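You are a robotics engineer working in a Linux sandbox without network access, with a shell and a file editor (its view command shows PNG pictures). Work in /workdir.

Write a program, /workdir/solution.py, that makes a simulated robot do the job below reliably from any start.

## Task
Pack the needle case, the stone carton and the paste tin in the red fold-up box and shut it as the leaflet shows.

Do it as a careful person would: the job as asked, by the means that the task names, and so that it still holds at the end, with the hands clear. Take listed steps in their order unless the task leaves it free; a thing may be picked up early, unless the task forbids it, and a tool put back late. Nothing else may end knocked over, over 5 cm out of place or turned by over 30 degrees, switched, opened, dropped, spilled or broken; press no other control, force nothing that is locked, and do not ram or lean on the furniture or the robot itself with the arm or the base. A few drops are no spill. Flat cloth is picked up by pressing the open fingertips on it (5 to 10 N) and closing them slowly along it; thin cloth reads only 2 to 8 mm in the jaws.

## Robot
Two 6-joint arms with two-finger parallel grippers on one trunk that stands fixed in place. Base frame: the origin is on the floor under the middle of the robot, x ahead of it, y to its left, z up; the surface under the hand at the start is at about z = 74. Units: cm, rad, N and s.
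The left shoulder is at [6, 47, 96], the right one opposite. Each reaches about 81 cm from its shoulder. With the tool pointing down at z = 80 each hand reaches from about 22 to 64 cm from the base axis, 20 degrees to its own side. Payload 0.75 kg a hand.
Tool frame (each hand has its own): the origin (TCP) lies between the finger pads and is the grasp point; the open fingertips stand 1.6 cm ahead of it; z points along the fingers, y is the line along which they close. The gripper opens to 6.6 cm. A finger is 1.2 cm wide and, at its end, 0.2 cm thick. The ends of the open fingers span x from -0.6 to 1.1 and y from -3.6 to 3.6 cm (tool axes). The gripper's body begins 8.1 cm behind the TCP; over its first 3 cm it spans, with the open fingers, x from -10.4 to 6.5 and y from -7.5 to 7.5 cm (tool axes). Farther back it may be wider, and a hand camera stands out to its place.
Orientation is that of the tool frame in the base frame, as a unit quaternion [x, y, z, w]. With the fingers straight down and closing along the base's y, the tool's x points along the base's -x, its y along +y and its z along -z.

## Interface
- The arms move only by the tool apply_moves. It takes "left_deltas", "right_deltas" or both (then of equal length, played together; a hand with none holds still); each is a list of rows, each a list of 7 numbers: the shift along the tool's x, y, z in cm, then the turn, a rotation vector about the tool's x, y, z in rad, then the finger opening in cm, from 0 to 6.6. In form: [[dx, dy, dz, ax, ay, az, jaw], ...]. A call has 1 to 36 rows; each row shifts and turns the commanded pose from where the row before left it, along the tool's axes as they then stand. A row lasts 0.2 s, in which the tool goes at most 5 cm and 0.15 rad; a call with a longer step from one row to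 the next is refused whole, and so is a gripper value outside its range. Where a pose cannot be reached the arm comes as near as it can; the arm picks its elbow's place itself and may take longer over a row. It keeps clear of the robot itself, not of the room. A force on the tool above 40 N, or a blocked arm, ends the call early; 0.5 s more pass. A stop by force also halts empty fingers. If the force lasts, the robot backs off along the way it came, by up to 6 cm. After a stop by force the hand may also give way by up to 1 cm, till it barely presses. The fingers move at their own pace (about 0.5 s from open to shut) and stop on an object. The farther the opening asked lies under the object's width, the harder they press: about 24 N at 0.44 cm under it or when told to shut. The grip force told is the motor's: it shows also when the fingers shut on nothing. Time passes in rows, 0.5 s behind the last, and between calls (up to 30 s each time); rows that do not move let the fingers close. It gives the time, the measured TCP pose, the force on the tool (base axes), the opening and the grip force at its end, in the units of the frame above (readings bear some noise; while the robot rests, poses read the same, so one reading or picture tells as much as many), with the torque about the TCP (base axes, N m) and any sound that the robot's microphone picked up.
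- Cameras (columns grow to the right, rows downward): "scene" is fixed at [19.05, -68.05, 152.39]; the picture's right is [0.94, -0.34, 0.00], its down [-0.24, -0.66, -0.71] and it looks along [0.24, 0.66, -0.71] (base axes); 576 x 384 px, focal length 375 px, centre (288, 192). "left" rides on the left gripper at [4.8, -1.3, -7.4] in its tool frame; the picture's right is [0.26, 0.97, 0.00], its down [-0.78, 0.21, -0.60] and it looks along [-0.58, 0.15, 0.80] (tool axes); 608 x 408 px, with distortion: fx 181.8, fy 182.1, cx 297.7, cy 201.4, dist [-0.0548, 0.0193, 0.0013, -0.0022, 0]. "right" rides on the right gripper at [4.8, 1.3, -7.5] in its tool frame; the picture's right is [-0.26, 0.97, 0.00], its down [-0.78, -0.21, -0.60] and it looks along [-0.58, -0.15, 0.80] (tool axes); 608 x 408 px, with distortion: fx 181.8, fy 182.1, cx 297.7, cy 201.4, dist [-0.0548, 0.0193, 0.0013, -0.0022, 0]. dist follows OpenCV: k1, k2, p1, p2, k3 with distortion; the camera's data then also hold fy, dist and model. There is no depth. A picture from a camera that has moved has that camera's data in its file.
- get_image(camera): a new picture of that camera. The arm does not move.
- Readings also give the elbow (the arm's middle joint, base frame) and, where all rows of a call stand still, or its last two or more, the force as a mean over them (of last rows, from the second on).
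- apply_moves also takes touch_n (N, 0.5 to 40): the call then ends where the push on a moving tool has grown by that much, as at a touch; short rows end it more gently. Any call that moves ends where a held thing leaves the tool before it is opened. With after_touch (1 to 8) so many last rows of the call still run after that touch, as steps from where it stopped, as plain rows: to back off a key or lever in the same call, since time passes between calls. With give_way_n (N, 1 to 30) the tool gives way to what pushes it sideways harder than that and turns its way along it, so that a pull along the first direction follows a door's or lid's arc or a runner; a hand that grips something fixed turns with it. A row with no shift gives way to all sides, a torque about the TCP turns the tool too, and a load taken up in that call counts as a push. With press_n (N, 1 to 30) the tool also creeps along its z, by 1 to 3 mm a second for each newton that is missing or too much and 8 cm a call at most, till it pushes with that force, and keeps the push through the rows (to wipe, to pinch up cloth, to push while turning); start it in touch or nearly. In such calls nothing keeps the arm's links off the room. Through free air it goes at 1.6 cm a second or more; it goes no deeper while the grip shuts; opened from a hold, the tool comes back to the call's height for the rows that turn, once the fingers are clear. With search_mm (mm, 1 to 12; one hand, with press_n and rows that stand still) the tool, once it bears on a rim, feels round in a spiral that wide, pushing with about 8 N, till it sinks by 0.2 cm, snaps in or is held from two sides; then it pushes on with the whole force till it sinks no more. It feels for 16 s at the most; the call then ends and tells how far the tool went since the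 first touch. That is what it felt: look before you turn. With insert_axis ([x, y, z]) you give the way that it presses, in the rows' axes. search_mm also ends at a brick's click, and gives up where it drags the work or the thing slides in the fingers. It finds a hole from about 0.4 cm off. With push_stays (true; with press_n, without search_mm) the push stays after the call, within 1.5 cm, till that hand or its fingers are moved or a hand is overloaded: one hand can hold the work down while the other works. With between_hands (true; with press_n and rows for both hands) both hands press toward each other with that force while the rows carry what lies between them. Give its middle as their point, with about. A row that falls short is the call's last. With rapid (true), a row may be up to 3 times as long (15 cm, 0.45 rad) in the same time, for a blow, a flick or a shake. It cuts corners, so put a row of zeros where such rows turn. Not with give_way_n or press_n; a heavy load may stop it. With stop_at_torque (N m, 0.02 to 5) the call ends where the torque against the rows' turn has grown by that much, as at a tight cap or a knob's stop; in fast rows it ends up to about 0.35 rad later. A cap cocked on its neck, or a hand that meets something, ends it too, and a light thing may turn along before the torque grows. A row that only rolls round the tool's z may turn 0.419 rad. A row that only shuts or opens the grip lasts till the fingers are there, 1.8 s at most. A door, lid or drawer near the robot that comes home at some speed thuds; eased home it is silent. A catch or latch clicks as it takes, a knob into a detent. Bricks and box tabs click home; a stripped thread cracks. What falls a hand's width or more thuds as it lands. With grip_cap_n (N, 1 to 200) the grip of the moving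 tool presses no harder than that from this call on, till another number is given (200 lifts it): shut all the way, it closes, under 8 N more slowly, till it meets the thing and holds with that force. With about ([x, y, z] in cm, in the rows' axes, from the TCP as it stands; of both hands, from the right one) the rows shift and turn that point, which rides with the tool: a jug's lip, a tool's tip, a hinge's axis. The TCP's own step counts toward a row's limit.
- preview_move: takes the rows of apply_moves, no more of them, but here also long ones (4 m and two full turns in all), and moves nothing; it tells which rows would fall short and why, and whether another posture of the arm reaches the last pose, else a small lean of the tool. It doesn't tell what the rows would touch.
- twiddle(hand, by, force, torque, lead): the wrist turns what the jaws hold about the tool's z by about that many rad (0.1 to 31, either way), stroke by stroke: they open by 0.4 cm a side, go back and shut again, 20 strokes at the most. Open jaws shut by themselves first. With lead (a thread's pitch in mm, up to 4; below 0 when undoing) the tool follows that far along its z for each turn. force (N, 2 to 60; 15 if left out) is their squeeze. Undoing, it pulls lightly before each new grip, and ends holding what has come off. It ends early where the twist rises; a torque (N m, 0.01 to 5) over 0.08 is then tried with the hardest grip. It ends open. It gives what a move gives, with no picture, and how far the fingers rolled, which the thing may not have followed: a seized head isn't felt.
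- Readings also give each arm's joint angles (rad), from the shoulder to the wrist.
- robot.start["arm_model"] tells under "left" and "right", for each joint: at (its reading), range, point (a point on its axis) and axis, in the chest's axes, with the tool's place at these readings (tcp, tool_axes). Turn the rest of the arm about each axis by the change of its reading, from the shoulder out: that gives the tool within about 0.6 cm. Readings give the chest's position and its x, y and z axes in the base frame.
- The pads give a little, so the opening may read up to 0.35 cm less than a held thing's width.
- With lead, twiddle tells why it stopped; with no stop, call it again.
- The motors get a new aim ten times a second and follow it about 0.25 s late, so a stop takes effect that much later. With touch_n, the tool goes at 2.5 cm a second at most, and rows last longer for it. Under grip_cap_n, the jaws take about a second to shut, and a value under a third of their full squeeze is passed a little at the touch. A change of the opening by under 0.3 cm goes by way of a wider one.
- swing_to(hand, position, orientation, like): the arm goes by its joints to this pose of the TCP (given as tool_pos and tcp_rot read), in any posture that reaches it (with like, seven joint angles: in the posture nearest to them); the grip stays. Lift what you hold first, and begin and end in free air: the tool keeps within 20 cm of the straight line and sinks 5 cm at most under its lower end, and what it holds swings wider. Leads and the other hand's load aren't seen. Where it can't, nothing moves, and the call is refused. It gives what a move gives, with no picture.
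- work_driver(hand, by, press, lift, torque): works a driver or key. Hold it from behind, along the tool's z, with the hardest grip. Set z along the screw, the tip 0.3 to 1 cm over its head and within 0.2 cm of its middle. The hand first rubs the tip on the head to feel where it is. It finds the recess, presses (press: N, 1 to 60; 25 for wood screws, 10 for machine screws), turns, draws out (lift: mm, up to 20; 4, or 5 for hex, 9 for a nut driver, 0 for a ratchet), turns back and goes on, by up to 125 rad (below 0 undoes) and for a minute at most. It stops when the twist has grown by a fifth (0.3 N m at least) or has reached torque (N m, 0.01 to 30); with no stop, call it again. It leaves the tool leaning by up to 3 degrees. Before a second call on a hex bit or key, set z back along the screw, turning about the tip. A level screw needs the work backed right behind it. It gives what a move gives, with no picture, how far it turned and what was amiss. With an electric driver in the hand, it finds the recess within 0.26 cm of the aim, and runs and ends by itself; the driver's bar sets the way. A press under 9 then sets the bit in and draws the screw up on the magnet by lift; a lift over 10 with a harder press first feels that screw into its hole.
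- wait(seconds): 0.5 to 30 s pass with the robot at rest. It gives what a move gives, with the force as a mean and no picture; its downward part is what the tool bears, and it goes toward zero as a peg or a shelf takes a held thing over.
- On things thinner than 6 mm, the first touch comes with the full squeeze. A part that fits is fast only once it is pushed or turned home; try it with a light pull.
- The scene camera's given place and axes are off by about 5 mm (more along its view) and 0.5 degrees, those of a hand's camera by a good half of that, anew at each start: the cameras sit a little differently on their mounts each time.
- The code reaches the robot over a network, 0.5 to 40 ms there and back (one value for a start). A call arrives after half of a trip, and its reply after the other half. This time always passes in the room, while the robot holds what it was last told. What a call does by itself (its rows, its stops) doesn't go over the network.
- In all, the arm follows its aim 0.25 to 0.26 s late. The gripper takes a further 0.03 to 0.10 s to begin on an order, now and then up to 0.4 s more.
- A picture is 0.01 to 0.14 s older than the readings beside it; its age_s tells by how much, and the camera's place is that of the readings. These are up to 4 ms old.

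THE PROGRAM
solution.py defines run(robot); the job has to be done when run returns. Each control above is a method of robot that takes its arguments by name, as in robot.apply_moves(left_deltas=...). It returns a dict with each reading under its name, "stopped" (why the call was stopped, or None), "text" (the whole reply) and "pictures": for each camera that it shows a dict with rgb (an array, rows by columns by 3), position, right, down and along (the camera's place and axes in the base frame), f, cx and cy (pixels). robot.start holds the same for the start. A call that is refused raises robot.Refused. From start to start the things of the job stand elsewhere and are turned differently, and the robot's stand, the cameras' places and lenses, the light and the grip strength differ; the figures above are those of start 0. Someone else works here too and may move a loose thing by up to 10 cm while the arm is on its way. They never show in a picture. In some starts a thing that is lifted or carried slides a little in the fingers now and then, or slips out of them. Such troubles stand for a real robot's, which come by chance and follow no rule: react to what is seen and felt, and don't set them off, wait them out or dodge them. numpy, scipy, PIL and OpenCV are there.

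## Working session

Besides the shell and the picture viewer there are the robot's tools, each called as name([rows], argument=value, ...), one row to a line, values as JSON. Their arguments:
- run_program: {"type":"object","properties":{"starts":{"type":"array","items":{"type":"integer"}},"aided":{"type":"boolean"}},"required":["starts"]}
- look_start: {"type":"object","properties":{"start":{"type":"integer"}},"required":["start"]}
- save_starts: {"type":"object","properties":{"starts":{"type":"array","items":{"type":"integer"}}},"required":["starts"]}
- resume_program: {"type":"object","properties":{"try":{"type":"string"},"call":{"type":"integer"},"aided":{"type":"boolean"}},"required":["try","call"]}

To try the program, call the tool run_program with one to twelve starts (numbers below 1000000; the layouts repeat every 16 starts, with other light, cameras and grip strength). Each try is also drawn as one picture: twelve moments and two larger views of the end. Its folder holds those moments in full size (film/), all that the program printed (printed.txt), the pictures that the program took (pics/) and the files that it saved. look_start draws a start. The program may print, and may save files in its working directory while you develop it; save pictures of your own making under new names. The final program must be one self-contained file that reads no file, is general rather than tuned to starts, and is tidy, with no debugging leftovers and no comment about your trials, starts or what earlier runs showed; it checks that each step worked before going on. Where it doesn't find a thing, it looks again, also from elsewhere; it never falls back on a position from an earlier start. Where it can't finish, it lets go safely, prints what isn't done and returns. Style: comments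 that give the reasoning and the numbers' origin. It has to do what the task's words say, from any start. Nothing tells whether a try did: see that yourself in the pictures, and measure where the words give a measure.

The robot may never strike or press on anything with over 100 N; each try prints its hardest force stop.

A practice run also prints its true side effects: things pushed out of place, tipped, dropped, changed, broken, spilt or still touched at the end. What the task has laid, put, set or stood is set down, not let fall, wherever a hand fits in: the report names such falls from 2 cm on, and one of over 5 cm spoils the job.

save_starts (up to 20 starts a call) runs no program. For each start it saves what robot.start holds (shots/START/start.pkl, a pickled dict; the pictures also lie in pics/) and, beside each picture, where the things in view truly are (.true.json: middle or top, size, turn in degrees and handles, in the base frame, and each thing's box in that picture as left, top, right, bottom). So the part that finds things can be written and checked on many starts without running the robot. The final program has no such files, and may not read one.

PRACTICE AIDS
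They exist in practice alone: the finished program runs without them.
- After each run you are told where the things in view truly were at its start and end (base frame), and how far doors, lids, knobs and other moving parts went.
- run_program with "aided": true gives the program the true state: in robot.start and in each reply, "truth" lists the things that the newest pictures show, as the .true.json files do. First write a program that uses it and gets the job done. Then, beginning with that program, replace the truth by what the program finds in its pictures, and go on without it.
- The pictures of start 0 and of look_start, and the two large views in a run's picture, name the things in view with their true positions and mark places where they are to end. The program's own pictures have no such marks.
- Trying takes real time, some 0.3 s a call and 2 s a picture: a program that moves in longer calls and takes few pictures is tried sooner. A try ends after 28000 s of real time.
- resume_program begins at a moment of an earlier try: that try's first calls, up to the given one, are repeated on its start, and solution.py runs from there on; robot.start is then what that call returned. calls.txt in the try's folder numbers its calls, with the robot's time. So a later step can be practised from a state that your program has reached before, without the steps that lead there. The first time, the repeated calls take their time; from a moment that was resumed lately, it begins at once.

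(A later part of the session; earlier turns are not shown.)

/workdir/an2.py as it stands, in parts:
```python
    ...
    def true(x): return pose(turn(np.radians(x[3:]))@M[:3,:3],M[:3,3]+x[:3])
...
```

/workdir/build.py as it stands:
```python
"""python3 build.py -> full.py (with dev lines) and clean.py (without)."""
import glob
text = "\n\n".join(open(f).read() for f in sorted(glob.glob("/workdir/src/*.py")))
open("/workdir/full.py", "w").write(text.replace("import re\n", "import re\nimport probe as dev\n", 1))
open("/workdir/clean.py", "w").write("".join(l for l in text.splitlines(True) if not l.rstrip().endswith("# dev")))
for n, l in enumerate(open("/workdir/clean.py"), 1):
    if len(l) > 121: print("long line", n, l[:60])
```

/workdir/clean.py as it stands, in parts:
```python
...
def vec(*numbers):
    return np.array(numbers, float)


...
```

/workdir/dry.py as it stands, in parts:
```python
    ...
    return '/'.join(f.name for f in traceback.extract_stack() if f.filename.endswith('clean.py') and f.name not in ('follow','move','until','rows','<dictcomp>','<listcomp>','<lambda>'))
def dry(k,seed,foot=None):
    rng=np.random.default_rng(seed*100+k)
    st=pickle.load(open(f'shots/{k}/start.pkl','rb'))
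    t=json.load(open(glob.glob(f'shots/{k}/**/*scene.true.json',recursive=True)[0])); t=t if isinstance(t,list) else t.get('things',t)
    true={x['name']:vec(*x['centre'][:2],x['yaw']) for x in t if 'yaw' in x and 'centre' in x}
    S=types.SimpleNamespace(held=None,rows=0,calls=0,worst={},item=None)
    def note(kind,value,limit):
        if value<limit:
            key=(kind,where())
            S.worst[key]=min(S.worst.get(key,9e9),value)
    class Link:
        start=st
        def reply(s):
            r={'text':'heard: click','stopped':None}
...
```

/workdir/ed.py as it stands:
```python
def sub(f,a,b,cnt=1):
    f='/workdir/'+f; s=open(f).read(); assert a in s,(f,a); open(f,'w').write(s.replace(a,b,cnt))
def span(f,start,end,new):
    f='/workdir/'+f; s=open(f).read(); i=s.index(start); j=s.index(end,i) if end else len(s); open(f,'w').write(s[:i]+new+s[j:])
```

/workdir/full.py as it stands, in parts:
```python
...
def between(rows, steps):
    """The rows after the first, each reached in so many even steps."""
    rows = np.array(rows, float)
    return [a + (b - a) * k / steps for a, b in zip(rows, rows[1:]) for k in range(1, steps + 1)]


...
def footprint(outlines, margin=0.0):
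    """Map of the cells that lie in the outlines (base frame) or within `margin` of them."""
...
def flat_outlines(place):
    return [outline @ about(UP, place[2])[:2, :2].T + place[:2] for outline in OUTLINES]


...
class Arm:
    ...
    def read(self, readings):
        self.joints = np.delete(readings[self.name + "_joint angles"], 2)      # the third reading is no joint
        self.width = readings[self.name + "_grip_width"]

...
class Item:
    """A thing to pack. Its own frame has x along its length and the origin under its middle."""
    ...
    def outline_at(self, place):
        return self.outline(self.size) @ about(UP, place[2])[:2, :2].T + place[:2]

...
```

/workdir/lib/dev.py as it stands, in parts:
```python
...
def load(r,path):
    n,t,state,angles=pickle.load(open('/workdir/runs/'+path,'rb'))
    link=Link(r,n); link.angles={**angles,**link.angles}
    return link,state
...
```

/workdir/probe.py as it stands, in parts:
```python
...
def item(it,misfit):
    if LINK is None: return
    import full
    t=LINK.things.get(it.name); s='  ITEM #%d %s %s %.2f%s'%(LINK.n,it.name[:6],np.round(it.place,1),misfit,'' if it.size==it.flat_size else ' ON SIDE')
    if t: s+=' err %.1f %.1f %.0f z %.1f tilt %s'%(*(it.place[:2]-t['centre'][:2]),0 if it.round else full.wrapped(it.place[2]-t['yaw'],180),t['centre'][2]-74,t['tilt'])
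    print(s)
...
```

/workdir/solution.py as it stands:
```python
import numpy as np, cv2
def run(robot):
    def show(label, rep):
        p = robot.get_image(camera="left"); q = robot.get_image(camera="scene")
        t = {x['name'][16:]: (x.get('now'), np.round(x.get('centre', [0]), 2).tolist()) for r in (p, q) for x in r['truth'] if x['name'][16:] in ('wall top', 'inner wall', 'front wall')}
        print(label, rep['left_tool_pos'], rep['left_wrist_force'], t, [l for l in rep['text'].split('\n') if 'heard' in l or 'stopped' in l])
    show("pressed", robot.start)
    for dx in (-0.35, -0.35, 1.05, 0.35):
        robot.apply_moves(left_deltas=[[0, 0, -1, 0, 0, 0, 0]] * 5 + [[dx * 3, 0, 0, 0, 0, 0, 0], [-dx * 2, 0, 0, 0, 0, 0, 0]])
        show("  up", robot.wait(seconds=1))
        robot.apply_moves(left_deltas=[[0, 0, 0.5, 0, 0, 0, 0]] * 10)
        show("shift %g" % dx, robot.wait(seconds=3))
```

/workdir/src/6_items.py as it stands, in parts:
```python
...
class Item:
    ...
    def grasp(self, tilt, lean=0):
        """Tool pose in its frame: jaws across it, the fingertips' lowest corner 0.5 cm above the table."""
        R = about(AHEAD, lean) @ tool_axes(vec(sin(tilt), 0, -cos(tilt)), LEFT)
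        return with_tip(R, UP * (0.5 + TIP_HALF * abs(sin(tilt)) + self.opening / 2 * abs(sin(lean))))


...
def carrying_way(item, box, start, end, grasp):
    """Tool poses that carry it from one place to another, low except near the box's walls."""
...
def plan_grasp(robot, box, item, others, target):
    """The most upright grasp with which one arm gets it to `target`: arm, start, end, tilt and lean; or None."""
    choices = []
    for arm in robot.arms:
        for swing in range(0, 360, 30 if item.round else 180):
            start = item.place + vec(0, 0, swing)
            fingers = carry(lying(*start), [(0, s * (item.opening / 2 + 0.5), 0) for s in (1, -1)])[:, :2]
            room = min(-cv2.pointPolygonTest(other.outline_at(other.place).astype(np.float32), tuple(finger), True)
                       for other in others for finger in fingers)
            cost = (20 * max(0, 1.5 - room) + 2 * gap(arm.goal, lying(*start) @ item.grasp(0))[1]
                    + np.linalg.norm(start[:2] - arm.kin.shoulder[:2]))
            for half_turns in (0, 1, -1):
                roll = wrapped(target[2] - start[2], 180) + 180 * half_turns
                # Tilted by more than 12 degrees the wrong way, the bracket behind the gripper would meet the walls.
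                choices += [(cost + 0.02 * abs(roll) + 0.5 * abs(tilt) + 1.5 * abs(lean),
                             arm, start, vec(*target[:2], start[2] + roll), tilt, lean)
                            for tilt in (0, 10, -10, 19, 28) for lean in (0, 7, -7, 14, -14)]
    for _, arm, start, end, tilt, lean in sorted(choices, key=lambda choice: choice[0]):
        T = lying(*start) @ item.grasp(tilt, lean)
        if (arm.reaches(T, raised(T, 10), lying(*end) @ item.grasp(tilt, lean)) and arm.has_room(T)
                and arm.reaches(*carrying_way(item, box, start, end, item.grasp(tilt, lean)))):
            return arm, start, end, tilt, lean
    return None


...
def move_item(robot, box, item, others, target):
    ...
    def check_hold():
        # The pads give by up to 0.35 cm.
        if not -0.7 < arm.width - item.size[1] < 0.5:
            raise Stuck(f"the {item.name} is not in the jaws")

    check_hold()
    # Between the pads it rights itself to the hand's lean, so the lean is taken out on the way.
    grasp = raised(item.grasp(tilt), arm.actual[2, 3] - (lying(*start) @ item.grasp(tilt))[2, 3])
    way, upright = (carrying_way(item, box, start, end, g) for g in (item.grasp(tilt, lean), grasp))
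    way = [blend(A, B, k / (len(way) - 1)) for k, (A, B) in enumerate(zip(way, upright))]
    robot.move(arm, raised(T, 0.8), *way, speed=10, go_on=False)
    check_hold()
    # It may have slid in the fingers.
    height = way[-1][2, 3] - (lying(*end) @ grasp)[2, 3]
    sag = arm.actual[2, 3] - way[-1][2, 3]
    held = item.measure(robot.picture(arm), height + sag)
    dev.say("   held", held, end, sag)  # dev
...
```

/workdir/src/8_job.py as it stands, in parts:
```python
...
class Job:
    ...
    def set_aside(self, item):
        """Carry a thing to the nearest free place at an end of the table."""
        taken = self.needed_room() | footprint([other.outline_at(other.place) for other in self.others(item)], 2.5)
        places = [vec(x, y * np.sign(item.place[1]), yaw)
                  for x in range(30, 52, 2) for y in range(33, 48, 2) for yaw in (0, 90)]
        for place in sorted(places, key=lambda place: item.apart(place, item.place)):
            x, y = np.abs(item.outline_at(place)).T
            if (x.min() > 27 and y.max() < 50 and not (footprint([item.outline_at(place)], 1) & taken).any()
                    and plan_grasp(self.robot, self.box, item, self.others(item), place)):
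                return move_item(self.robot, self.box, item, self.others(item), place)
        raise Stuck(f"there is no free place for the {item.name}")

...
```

```bash
cd /workdir; sed -n '80,140p' dry.py; python3 - <<'E'
import json,glob,numpy as np,pickle
F=pickle.load(open('feet.pkl','rb')) if 0 else None
for k in range(16):
    t=json.load(open(glob.glob(f'shots/{k}/**/*scene.true.json',recursive=True)[0])); t=t if isinstance(t,list) else t.get('things',t)
    print(k,[(x['name'][:6],np.round(x['centre'][:2]).tolist(),x['yaw']) for x in t if 'yaw' in x and 'centre' in x and x['name'] in('red fold-up box','needle case','stone carton','paste tin')])
E
```

```text
        if self.place is None: self.place=true[self.name]
        if S.item is self and S.put: self.place=S.target
        return 0.1
    def move_item(robot,box,item,others,target):
        S.held,S.item,S.put,S.target=item.size[1],item,False,target
        try: MOVE(robot,box,item,others,target)
        finally: S.held=S.item=None
    def measure(self,*a): S.put=True
    F.calibrate,F.look,F.move_item,Item.see,Item.measure=calibrate,look,move_item,see,measure
    F.leaflet_foot=lambda *a:S.foot; Robot.picture=lambda *a:None
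    def until(self,done,action,*args):
        for _ in range(3):
            action(*args)
            if done(): return
        raise Stuck('not done '+action.__name__)
    Job.until=until
    try:
        for text,stage in job.stages(): stage()
        job.let_go()
    except Stuck as e: print(k,seed,'STUCK',text,e,[f.name for f in traceback.extract_tb(sys.exc_info()[2])][3:],job.box.place)
    return S
MOVE=F.move_item
FOOT={14:53}
try: FOOT=pickle.load(open('feet.pkl','rb'))
except Exception: pass
if __name__=='__main__':
    ks=eval(sys.argv[1]) if len(sys.argv)>1 else range(16); seeds=eval(sys.argv[2]) if len(sys.argv)>2 else [0]
    allw=collections.defaultdict(list); times=[]
    for k in ks:
        for seed in seeds:
            S=dry(k,seed); times.append(round(S.rows/5))
            for key,v in S.worst.items(): allw[key].append((round(float(v),1),k))
    for key,v in sorted(allw.items()): print(*key,len(v),sorted(v)[:4])
    print(times)
0 [('needle', [62.0, 36.0], -69.0), ('stone ', [33.0, -36.0], 52.0), ('paste ', [38.0, 34.0], -27.0), ('red fo', [48.0, -3.0], -172.0)]
1 [('needle', [48.0, 28.0], 79.0), ('stone ', [31.0, -41.0], 70.0), ('paste ', [30.0, 30.0], -50.0), ('red fo', [28.0, 4.0], 174.0)]
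2 [('needle', [50.0, 40.0], 136.0), ('stone ', [34.0, -40.0], 153.0), ('paste ', [38.0, 40.0], -34.0), ('red fo', [40.0, 13.0], 171.0)]
3 [('needle', [58.0, 41.0], 146.0), ('stone ', [61.0, -29.0], 70.0), ('paste ', [28.0, 49.0], -165.0), ('red fo', [41.0, 18.0], -155.0)]
4 [('needle', [50.0, 47.0], 2.0), ('stone ', [43.0, -26.0], -170.0), ('paste ', [32.0, 27.0], -32.0), ('red fo', [43.0, 5.0], 146.0)]
5 [('needle', [39.0, 44.0], 49.0), ('stone ', [56.0, -37.0], -174.0), ('paste ', [29.0, 24.0], -41.0), ('red fo', [40.0, 0.0], 165.0)]
6 [('needle', [48.0, 41.0], -31.0), ('stone ', [46.0, -38.0], 141.0), ('paste ', [37.0, 36.0], -40.0), ('red fo', [43.0, 4.0], -168.0)]
7 [('needle', [56.0, 36.0], 55.0), ('stone ', [49.0, -45.0], 44.0), ('paste ', [42.0, 34.0], -173.0), ('red fo', [42.0, 6.0], -168.0)]
8 [('needle', [31.0, 44.0], -97.0), ('stone ', [44.0, -33.0], -178.0), ('paste ', [28.0, 31.0], 120.0), ('red fo', [46.0, 10.0], 180.0)]
9 [('needle', [55.0, 39.0], 116.0), ('stone ', [52.0, -41.0], 166.0), ('paste ', [37.0, 42.0], -68.0), ('red fo', [44.0, 10.0], -180.0)]
10 [('needle', [59.0, 34.0], 170.0), ('stone ', [47.0, -48.0], -102.0), ('paste ', [30.0, 32.0], 23.0), ('red fo', [37.0, 5.0], 159.0)]
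11 [('needle', [56.0, 33.0], 68.0), ('stone ', [45.0, -34.0], -47.0), ('paste ', [35.0, 43.0], 132.0), ('red fo', [37.0, 12.0], 142.0)]
12 [('needle', [34.0, 29.0], 45.0), ('stone ', [40.0, -44.0], -6.0), ('paste ', [36.0, 40.0], -141.0), ('red fo', [45.0, 3.0], -170.0)]
13 [('needle', [43.0, 43.0], -117.0), ('stone ', [28.0, -51.0], -93.0), ('paste ', [32.0, 39.0], -74.0), ('red fo', [34.0, -4.0], -19.0)]
14 [('needle', [27.0, 36.0], 82.0), ('stone ', [47.0, -40.0], 171.0), ('paste ', [49.0, 26.0], -112.0), ('red fo', [38.0, 3.0], -177.0)]
15 [('needle', [66.0, 40.0], 152.0), ('stone ', [59.0, -35.0], -102.0), ('paste ', [40.0, 41.0], -91.0), ('red fo', [38.0, 12.0], -170.0)]
```

```bash
cd /workdir; python3 - <<'E'
s=open('dry.py').read()
s=s.replace("    S=types.SimpleNamespace(held=None","""    if seed>=100:
        true,foot=random_layout(rng)
    S=types.SimpleNamespace(held=None""")
s=s.replace("def dry(k,seed,foot=None):","""def random_layout(rng):
    items=[Item('needle case',(12.5,3.4,1.9),'blue',0),Item('stone carton',(8.5,3,2),'yellow',0),Item('paste tin',(5.4,5.4,2),'green',0)]
    while True:
        b=vec(rng.uniform(28,48),rng.uniform(-5,18),180+rng.uniform(-40,30)); foot=rng.uniform(53,70)
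        if rng.random()<0.3: b=b*[1,-1,-1]+[0,0,180]+[0,0,360]*np.ones(1)*0; b[2]%=360
        P=np.vstack(flat_outlines(b))[:,:2]
        if P[abs(P[:,1])<24][:,0].max()>foot-0.5: continue
        true={'red fold-up box':b}; taken=footprint(flat_outlines(b),1.5); ok=True
        for it,sg in zip(items,(1,-1,1)):
            for _ in range(50):
                p=vec(rng.uniform(27,66 if not it.round else 52),sg*rng.uniform(24,51),rng.uniform(-180,180)); o=it.outline_at(p)
                if o[:,0].min()>24 and not ((o[:,0]>foot-1)&(abs(o[:,1])<26)).any() and not (footprint([o])&taken).any(): break
            else: ok=False
            true[it.name]=p; taken|=footprint([o],2)
        if ok: return true,foot
def dry(k,seed,foot=None):""")
s=s.replace("job.box.place)\n    return S","job.box.place,{n[:6]:v for n,v in true.items()},'foot %.0f'%S.foot)\n    return S")
s=s.replace("allw[key].append((round(float(v),1),k))","allw[key].append((round(float(v),1),k if seed<100 else (k,seed)))")
open('dry.py','w').write(s)
E
nproc; time python3 dry.py "range(16)" "[1]" 2>&1 | cut -c1-200
```

```text
2
leaflet l sides/fold/sweep_side 3 [(-0.1, 2), (-0.1, 5), (0.1, 14)]
leaflet l sides/tip/heave 3 [(-0.4, 5), (-0.3, 14), (-0.2, 2)]
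leaflet r sides/fold/sweep_side 1 [(0.1, 13)]
leaflet r sides/tip/heave 1 [(-0.4, 13)]
platform r sides/tip/heave 2 [(0.4, 14), (0.7, 2)]
[761, 759, 799, 738, 766, 803, 756, 746, 759, 749, 747, 750, 760, 755, 784, 748]
real	1m37.285s
user	1m34.929s
sys	0m2.524s
```

```bash
cd /workdir; export OMP_NUM_THREADS=1 OPENBLAS_NUM_THREADS=1; (timeout 560 python3 dry.py "[0]" "range(100,160)" > d1.txt 2>&1 &) ; timeout 560 python3 dry.py "[0]" "range(160,220)" > d2.txt 2>&1; sleep 15; cut -c1-330 d1.txt d2.txt
```

```text
Traceback (most recent call last):
  File "/workdir/dry.py", line 127, in <module>
    S=dry(k,seed); times.append(round(S.rows/5))
  File "/workdir/dry.py", line 30, in dry
    true,foot=random_layout(rng)
              ~~~~~~~~~~~~~^^^^^
  File "/workdir/dry.py", line 10, in random_layout
    items=[Item('needle case',(12.5,3.4,1.9),'blue',0),Item('stone carton',(8.5,3,2),'yellow',0),Item('paste tin',(5.4,5.4,2),'green',0)]
           ~~~~^^^^^^^^^^^^^^^^^^^^^^^^^^^^^^^^^^^^^^^
  File "/workdir/clean.py", line 982, in __init__
    self.name, self.colour, self.slot = name, colour, vec(*slot)
                                                      ~~~^^^^^^^
TypeError: clean.vec() argument after * must be an iterable, not int
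Traceback (most recent call last):
  File "/workdir/dry.py", line 127, in <module>
    S=dry(k,seed); times.append(round(S.rows/5))
  File "/workdir/dry.py", line 30, in dry
    true,foot=random_layout(rng)
              ~~~~~~~~~~~~~^^^^^
  File "/workdir/dry.py", line 10, in random_layout
    items=[Item('needle case',(12.5,3.4,1.9),'blue',0),Item('stone carton',(8.5,3,2),'yellow',0),Item('paste tin',(5.4,5.4,2),'green',0)]
           ~~~~^^^^^^^^^^^^^^^^^^^^^^^^^^^^^^^^^^^^^^^
  File "/workdir/clean.py", line 982, in __init__
    self.name, self.colour, self.slot = name, colour, vec(*slot)
                                                      ~~~^^^^^^^
TypeError: clean.vec() argument after * must be an iterable, not int
```

```bash
cd /workdir; sed -i "s/'blue',0)/'blue',[0])/; s/'yellow',0)/'yellow',[0])/; s/'green',0)/'green',[0])/" dry.py; export OMP_NUM_THREADS=1 OPENBLAS_NUM_THREADS=1; (timeout 560 python3 dry.py "[0]" "range(100,160)" > d1.txt 2>&1 &) ; timeout 560 python3 dry.py "[0]" "range(160,220)" > d2.txt 2>&1; sleep 15; cut -c1-330 d1.txt d2.txt
```

```text
0 145 STUCK make room there is no free place for the needle case ['set_aside'] [ 29.1  15.1 200.9] {'red fo': array([ 29.1,  15.1, 200.9]), 'needle': array([ 43.4,  32.2, -34.6]), 'stone ': array([ 58.7, -31.5, -50.3]), 'paste ': array([43.5, 41.9, 61.8])} foot 68
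leaflet l sides/fold/sweep_side 6 [(-0.4, (0, 119)), (-0.3, (0, 112)), (-0.2, (0, 154)), (-0.1, (0, 156))]
leaflet l sides/tip/heave 6 [(-0.3, (0, 119)), (-0.2, (0, 112)), (-0.2, (0, 152)), (-0.1, (0, 154))]
leaflet r pack/put/move_item 2 [(-5.5, (0, 139)), (-0.7, (0, 102))]
leaflet r sides/fold/sweep_side 3 [(-0.1, (0, 137)), (-0.0, (0, 136)), (0.1, (0, 100))]
leaflet r sides/tip/heave 2 [(-0.1, (0, 136)), (-0.0, (0, 137))]
platform r sides/tip/bring/drag 2 [(0.5, (0, 108)), (0.7, (0, 140))]
platform r sides/tip/bring/drag/press 2 [(0.5, (0, 108)), (0.7, (0, 140))]
platform r sides/tip/heave 1 [(0.6, (0, 139))]
platform r wings/fold/twist_wing 1 [(0.8, (0, 121))]
[746, 775, 745, 766, 740, 746, 753, 743, 750, 760, 756, 734, 768, 753, 750, 751, 737, 764, 737, 762, 756, 778, 757, 756, 733, 734, 750, 752, 749, 738, 751, 783, 761, 740, 741, 795, 794, 734, 751, 778, 763, 737, 739, 770, 749, 67, 763, 764, 740, 746, 759, 746, 813, 747, 802, 746, 777, 743, 743, 745]
item paste l make_room/set_aside/move_item 1 [(0.4, (0, 179))]
leaflet l pack/put/move_item 1 [(-1.4, (0, 211))]
leaflet l sides/fold/sweep_side 2 [(-0.2, (0, 177)), (-0.2, (0, 182))]
leaflet l sides/tip/heave 2 [(-0.1, (0, 177)), (-0.1, (0, 182))]
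leaflet r pack/put/move_item 1 [(-0.8, (0, 182))]
leaflet r sides/fold/sweep_side 1 [(-0.2, (0, 202))]
leaflet r sides/tip/heave 1 [(-0.2, (0, 202))]
platform l sides/tip/bring/drag 1 [(0.2, (0, 180))]
platform l sides/tip/bring/drag/press 1 [(0.2, (0, 180))]
platform l sides/tip/heave 1 [(0.7, (0, 202))]
platform r sides/tip/bring/drag 1 [(0.5, (0, 161))]
platform r sides/tip/bring/drag/press 1 [(0.5, (0, 161))]
platform r wings/fold/twist_wing 1 [(0.6, (0, 178))]
[781, 751, 757, 741, 750, 737, 739, 752, 741, 766, 734, 748, 736, 768, 737, 751, 736, 778, 759, 761, 751, 745, 748, 760, 750, 741, 770, 772, 746, 738, 759, 744, 748, 775, 743, 772, 747, 736, 751, 752, 753, 746, 774, 739, 760, 747, 753, 735, 751, 780, 738, 747, 750, 745, 762, 750, 754, 739, 758, 747]
```

```bash
cd /workdir; sed -n '1,126p' src/6_items.py; python3 - <<'E'
import dry,numpy as np,pickle
for s in (139,102,211,182,145,179):
    print(s,dry.random_layout(np.random.default_rng(s*100)))
print(pickle.load(open('feet.pkl','rb')))
E
```

```text
# ---------------------------------------------------------------------------------------------------- the things

def tint(picture, colour):
    """How far each pixel is from the table's colour toward that colour: 0 on the table, 1 on solid print."""
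    table = np.median(picture.rgb[picture.light > 0.99], axis=0).astype(np.float32)
    r, g, b = cv2.split(np.log(picture.rgb / table + 0.06))
    # Each test is a ratio of two channels, scaled by what the print gives. The last terms shut out the dark robot.
    if colour == "blue":
        return np.minimum((b - r) / 0.75, (b - g) / 0.4) * (b > -1.1)
    if colour == "green":
        return np.minimum((g - r) / 0.55, (g - b) / 0.2) * (g > -1.3)
    return np.minimum((g - b) / 0.65, (r - b) / 0.8) * (r > -1.0) * (r - g < 0.5)


class Item:
    """A thing to pack. Its own frame has x along its length and the origin under its middle."""
    DIRECTIONS = np.array([(cos(a), sin(a)) for a in range(0, 360, 10)])

    def __init__(self, name, size, colour, slot):
        self.name, self.colour, self.slot = name, colour, vec(*slot)
        self.size = self.flat_size = size
        self.round = size[0] == size[1]
        self.place = None

    def outline(self, size):
        if self.round:
            return self.DIRECTIONS * size[0] / 2
        return np.array([(1, 1), (-1, 1), (-1, -1), (1, -1)]) * size[:2] / 2

    def outline_at(self, place):
        return self.outline(self.size) @ about(UP, place[2])[:2, :2].T + place[:2]

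    def pixels(self, picture, floor):
        """The patch of its colour that lies on the table within the arms' reach, or None."""
        strength = tint(picture, self.colour)
        # The rim round the white label is thin and blurs to a faint tint. So faint pixels make up the patches,
        # and the one with the most solid colour is taken.
        faint = (strength > 0.22).astype(np.uint8)
        pixels = np.argwhere(faint)[:, ::-1]
        x, y, _ = picture.on_level(pixels, TABLE_Z + floor + 1).T
        pixels = pixels[(x > 15) & (x < 78) & (abs(y) < 68)]
        rows, columns = pixels[:, 1], pixels[:, 0]
        patch = cv2.connectedComponents(cv2.dilate(faint, np.ones((3, 3), np.uint8)))[1][rows, columns]
        solid = np.bincount(patch, strength[rows, columns] > 0.55, minlength=1)
        return pixels[patch == solid.argmax()] if solid.max() >= 8 else None

    def measure(self, picture, floor=0.0):
        """Its place, its size as it lies and the misfit in cm, if it is `floor` above the table; None if unseen.

        Outline and patch are compared by how far they extend in each direction, so the label does not matter.
        """
        pixels = self.pixels(picture, floor)
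        if pixels is None:
            return None
        extent = pixels @ self.DIRECTIONS.T
        whole = picture.inside(pixels[extent.argmax(axis=0)])      # directions that the frame does not cut
        extent = extent.max(axis=0)
        middle = picture.on_level(pixels, TABLE_Z + floor + 1).mean(axis=0)
        scale = carry(inverse(picture.place), middle)[2] / picture.focal[0]

        def misses(x, size):
            corners = np.vstack([np.insert(self.outline(size), 2, floor + z, axis=1) for z in (0, size[2])])
            beyond = (picture.project(carry(lying(*x), corners)) @ self.DIRECTIONS.T).max(axis=0) - extent
            return scale * np.where(whole, beyond, np.minimum(beyond, 0))

        # A box that was dropped may have come to lie on its narrow side, but that is the less likely reading.
        length, width, height = self.flat_size
        fits = []
        for size, doubt in [(self.flat_size, 0)] + [((length, height, width), 0.08)] * (not self.round):
            for yaw in (0,) if self.round else (0, 60, 120):
                fit = least_squares(misses, vec(*middle[:2], yaw), args=(size,), x_scale=(1, 1, 10),
                                    loss="soft_l1", f_scale=0.15)
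                fits.append((fit.x, size, np.sqrt(np.mean(fit.fun ** 2)) + doubt + 0.3 * np.mean(~whole)))
        return min(fits, key=lambda fit: fit[2])

    def see(self, pictures):
        """Take its place from the picture that it fits best; gives the misfit, infinite if none shows it."""
        fits = [fit for fit in map(self.measure, pictures) if fit]
        if not fits:
            return np.inf
        self.place, self.size, misfit = min(fits, key=lambda fit: fit[2])
        dev.item(self, misfit)  # dev
        return misfit

    def apart(self, a, b):
        """How far its ends move from the place a to the place b."""
        swing = 0 if self.round else abs(wrapped(a[2] - b[2], 180))
        return np.linalg.norm(a[:2] - b[:2]) + self.size[0] / 2 * sin(swing)

    @property
    def opening(self):
        return min(OPEN, self.size[1] + 1.8)

    def grasp(self, tilt, lean=0):
        """Tool pose in its frame: jaws across it, the fingertips' lowest corner 0.5 cm above the table."""
        R = about(AHEAD, lean) @ tool_axes(vec(sin(tilt), 0, -cos(tilt)), LEFT)
        return with_tip(R, UP * (0.5 + TIP_HALF * abs(sin(tilt)) + self.opening / 2 * abs(sin(lean))))


def find_item(robot, item, pictures=()):
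    """Find it in the given pictures, else look again from one pair of places after another."""
    best = (item.see(pictures), item.place, item.size)
    for x, y in ((34, 38), (46, 44), (28, 48), (46, 22), (28, 22)):
        if best[0] < 0.8:
            break
        robot.travel({arm: pose(arm.parked()[:3, :3], (x, y * arm.side, 100)) for arm in robot.arms})
        misfit = item.see([robot.picture(camera) for camera in (*robot.arms, None)])
        best = min(best, (misfit, item.place, item.size), key=lambda entry: entry[0])
    if best[0] == np.inf:
        raise Stuck(f"no camera shows the {item.name}")
    _, item.place, item.size = best


OVER_THINGS, OVER_WALLS = 2.6, 6.0      # heights at which a thing is carried: the others are 2 high, the walls 5.1


def carrying_way(item, box, start, end, grasp):
    """Tool poses that carry it from one place to another, low except near the box's walls."""
    steps = int(max(np.linalg.norm(end[:2] - start[:2]) / 1.5, abs(end[2] - start[2]) / 10)) + 1
    places = [start] + between([start, end], steps)
    corners = [np.abs((item.outline_at(p) - box.at(0, 10)[:2]) @ box.frame[:2, :2]) for p in places]
    near = [box.angles["side+"] > 30 and (c.min(axis=0) < (14, 24)).all() for c in corners]
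    high = max(OVER_WALLS, box.end_height(BACK_ROW) + 1.4)
    return [raised(lying(*p) @ grasp, high if any(near[max(k - 1, 0):k + 2]) else OVER_THINGS)
            for k, p in enumerate(places)]

139 ({'red fold-up box': array([ 35.4,  10.1, 175.4]), 'needle case': array([ 52.5,  37.5, 123.2]), 'stone carton': array([ 64.2, -30. ,  30.8]), 'paste tin': array([ 48.3,  49.9, -41.4])}, 53.442575456910824)
102 ({'red fold-up box': array([35.2, -1.4, 12.1]), 'needle case': array([33.2, 44.8, 92.9]), 'stone carton': array([ 63.4, -31.8, 129.3]), 'paste tin': array([49.5, 24.8, 72.1])}, 58.388082109635306)
211 ({'red fold-up box': array([ 34.1,   6.1, 155.9]), 'needle case': array([ 64.6,  37.2, 148. ]), 'stone carton': array([ 40.7, -24.4,  10.8]), 'paste tin': array([  27.8,   50.7, -142.7])}, 57.261705372490816)
182 ({'red fold-up box': array([ 31.2,  -3.8, 194. ]), 'needle case': array([ 41.4,  50.2, 137.5]), 'stone carton': array([ 61.1, -37.2,  75.9]), 'paste tin': array([ 45.5,  24.1, -95.4])}, 56.19892820031228)
145 ({'red fold-up box': array([ 29.1,  15.1, 200.9]), 'needle case': array([ 43.4,  32.2, -34.6]), 'stone carton': array([ 58.7, -31.5, -50.3]), 'paste tin': array([43.5, 41.9, 61.8])}, 68.13986253026121)
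179 ({'red fold-up box': array([ 47.8,  11.4, 196. ]), 'needle case': array([ 31. ,  42.1, 111.9]), 'stone carton': array([ 37.2, -32.6, 175.3]), 'paste tin': array([38. , 43.6, 89.9])}, 69.7791951842896)
{0: 67.5, 1: 61.0, 2: 53.5, 3: 66.5, 4: 59.0, 5: 54.5, 6: 58.0, 7: 64.0, 8: 61.0, 9: 67.0, 10: 65.0, 11: 64.5, 12: 67.0, 13: 56.0, 14: 53, 15: 64.5}
```

```bash
cd /workdir; python3 - <<'E'
from ed import sub
sub('src/6_items.py','''def carrying_way(item, box, start, end, grasp):
    """Tool poses that carry it from one place to another, low except near the box's walls."""
    steps = int(max(np.linalg.norm(end[:2] - start[:2]) / 1.5, abs(end[2] - start[2]) / 10)) + 1
    places = [start] + between([start, end], steps)
''','''def carrying_way(arm, item, box, start, end, grasp):
    """Tool poses that carry it from one place to another, short of the leaflet and low except near the box's walls."""
    steps = int(max(np.linalg.norm(end[:2] - start[:2]) / 1.5, abs(end[2] - start[2]) / 10)) + 1
    limit = max(arm.leaflet_x - 9, end[0])      # the longest thing sticks out 6.3 cm from the jaws
    places = [start] + [vec(min(x, limit), y, yaw) for x, y, yaw in between([start, end], steps)]
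''')
sub('src/6_items.py','carrying_way(item, box, start, end, item.grasp(tilt, lean))','carrying_way(arm, item, box, start, end, item.grasp(tilt, lean))')
sub('src/6_items.py','carrying_way(item, box, start, end, g)','carrying_way(arm, item, box, start, end, g)')
sub('src/8_job.py','''        places = [vec(x, y * np.sign(item.place[1]), yaw)
                  for x in range(30, 52, 2) for y in range(33, 48, 2) for yaw in (0, 90)]
''','''        places = [vec(x, y * np.sign(item.place[1]), yaw)
                  for x in range(30, int(self.foot) - 2, 2) for y in range(33, 48, 2) for yaw in (0, 90)]
''')
E
python3 build.py; export OMP_NUM_THREADS=1 OPENBLAS_NUM_THREADS=1; (timeout 560 python3 dry.py "[0]" "[139,102,211,182,145,179]+list(range(220,270))" > d1.txt 2>&1 &) ; timeout 560 python3 dry.py "range(16)" "[1,2,3]" > d2.txt 2>&1; sleep 60; cut -c1-330 d1.txt d2.txt
```

```text
item paste l make_room/set_aside/move_item 1 [(0.4, (0, 179))]
leaflet l pack/put/move_item/travel 1 [(0.1, (0, 261))]
leaflet l sides/fold/sweep_side 8 [(-0.2, (0, 182)), (-0.1, (0, 261)), (0.0, (0, 139)), (0.0, (0, 226))]
leaflet l sides/tip/heave 8 [(-0.4, (0, 261)), (-0.2, (0, 222)), (-0.1, (0, 182)), (-0.1, (0, 226))]
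leaflet r pack/put/move_item/travel 1 [(-3.5, (0, 229))]
leaflet r sides/fold/sweep_side 1 [(-0.1, (0, 249))]
leaflet r sides/tip/heave 1 [(-0.2, (0, 249))]
platform r sides/tip/heave 1 [(0.6, (0, 139))]
platform r wings/fold/twist_wing 1 [(0.8, (0, 251))]
[782, 746, 750, 750, 744, 761, 746, 748, 750, 736, 755, 759, 793, 741, 736, 763, 789, 741, 734, 759, 737, 734, 751, 744, 754, 780, 759, 774, 747, 737, 764, 753, 752, 732, 735, 818, 738, 734, 734, 763, 752, 763, 747, 749, 745, 757, 748, 792, 773, 735, 761, 749, 764, 754, 758, 738]
leaflet l sides/fold/sweep_side 9 [(-0.3, 14), (-0.1, 2), (-0.1, 2), (-0.1, 5)]
leaflet l sides/tip/heave 9 [(-0.4, 5), (-0.3, 14), (-0.3, 14), (-0.3, 14)]
leaflet r sides/fold/sweep_side 3 [(-0.5, 13), (-0.1, 13), (0.1, 13)]
leaflet r sides/tip/heave 3 [(-0.4, 13), (-0.3, 13), (-0.2, 13)]
platform r sides/tip/heave 5 [(0.4, 14), (0.4, 14), (0.5, 14), (0.7, 2)]
[761, 759, 763, 759, 761, 759, 800, 788, 798, 738, 752, 740, 766, 764, 766, 804, 804, 805, 756, 755, 758, 746, 749, 744, 759, 759, 760, 749, 747, 748, 747, 751, 748, 750, 754, 748, 760, 764, 761, 755, 744, 731, 784, 801, 786, 749, 747, 748]
```

```bash
cd /workdir; python3 - <<'E'
import dry,numpy as np
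for s in (229,261): print(s,dry.random_layout(np.random.default_rng(s*100)))
E
python3 build.py && cp clean.py solution.py && cp -r src old/src_089 && python3 -c "import solution"
```

```text
229 ({'red fold-up box': array([ 34.2,  -1.3, 154.2]), 'needle case': array([45.5, 29.6, 58.1]), 'stone carton': array([  65.1,  -28.1, -174.1]), 'paste tin': array([  40.2,   34. , -105.9])}, 57.488449304501266)
261 ({'red fold-up box': array([ 37.6,   4.7, 172.5]), 'needle case': array([  63.4,   35. , -154.3]), 'stone carton': array([  58.3,  -33. , -145.2]), 'paste tin': array([ 34.8,  43.5, -93.5])}, 54.14747872291596)
```

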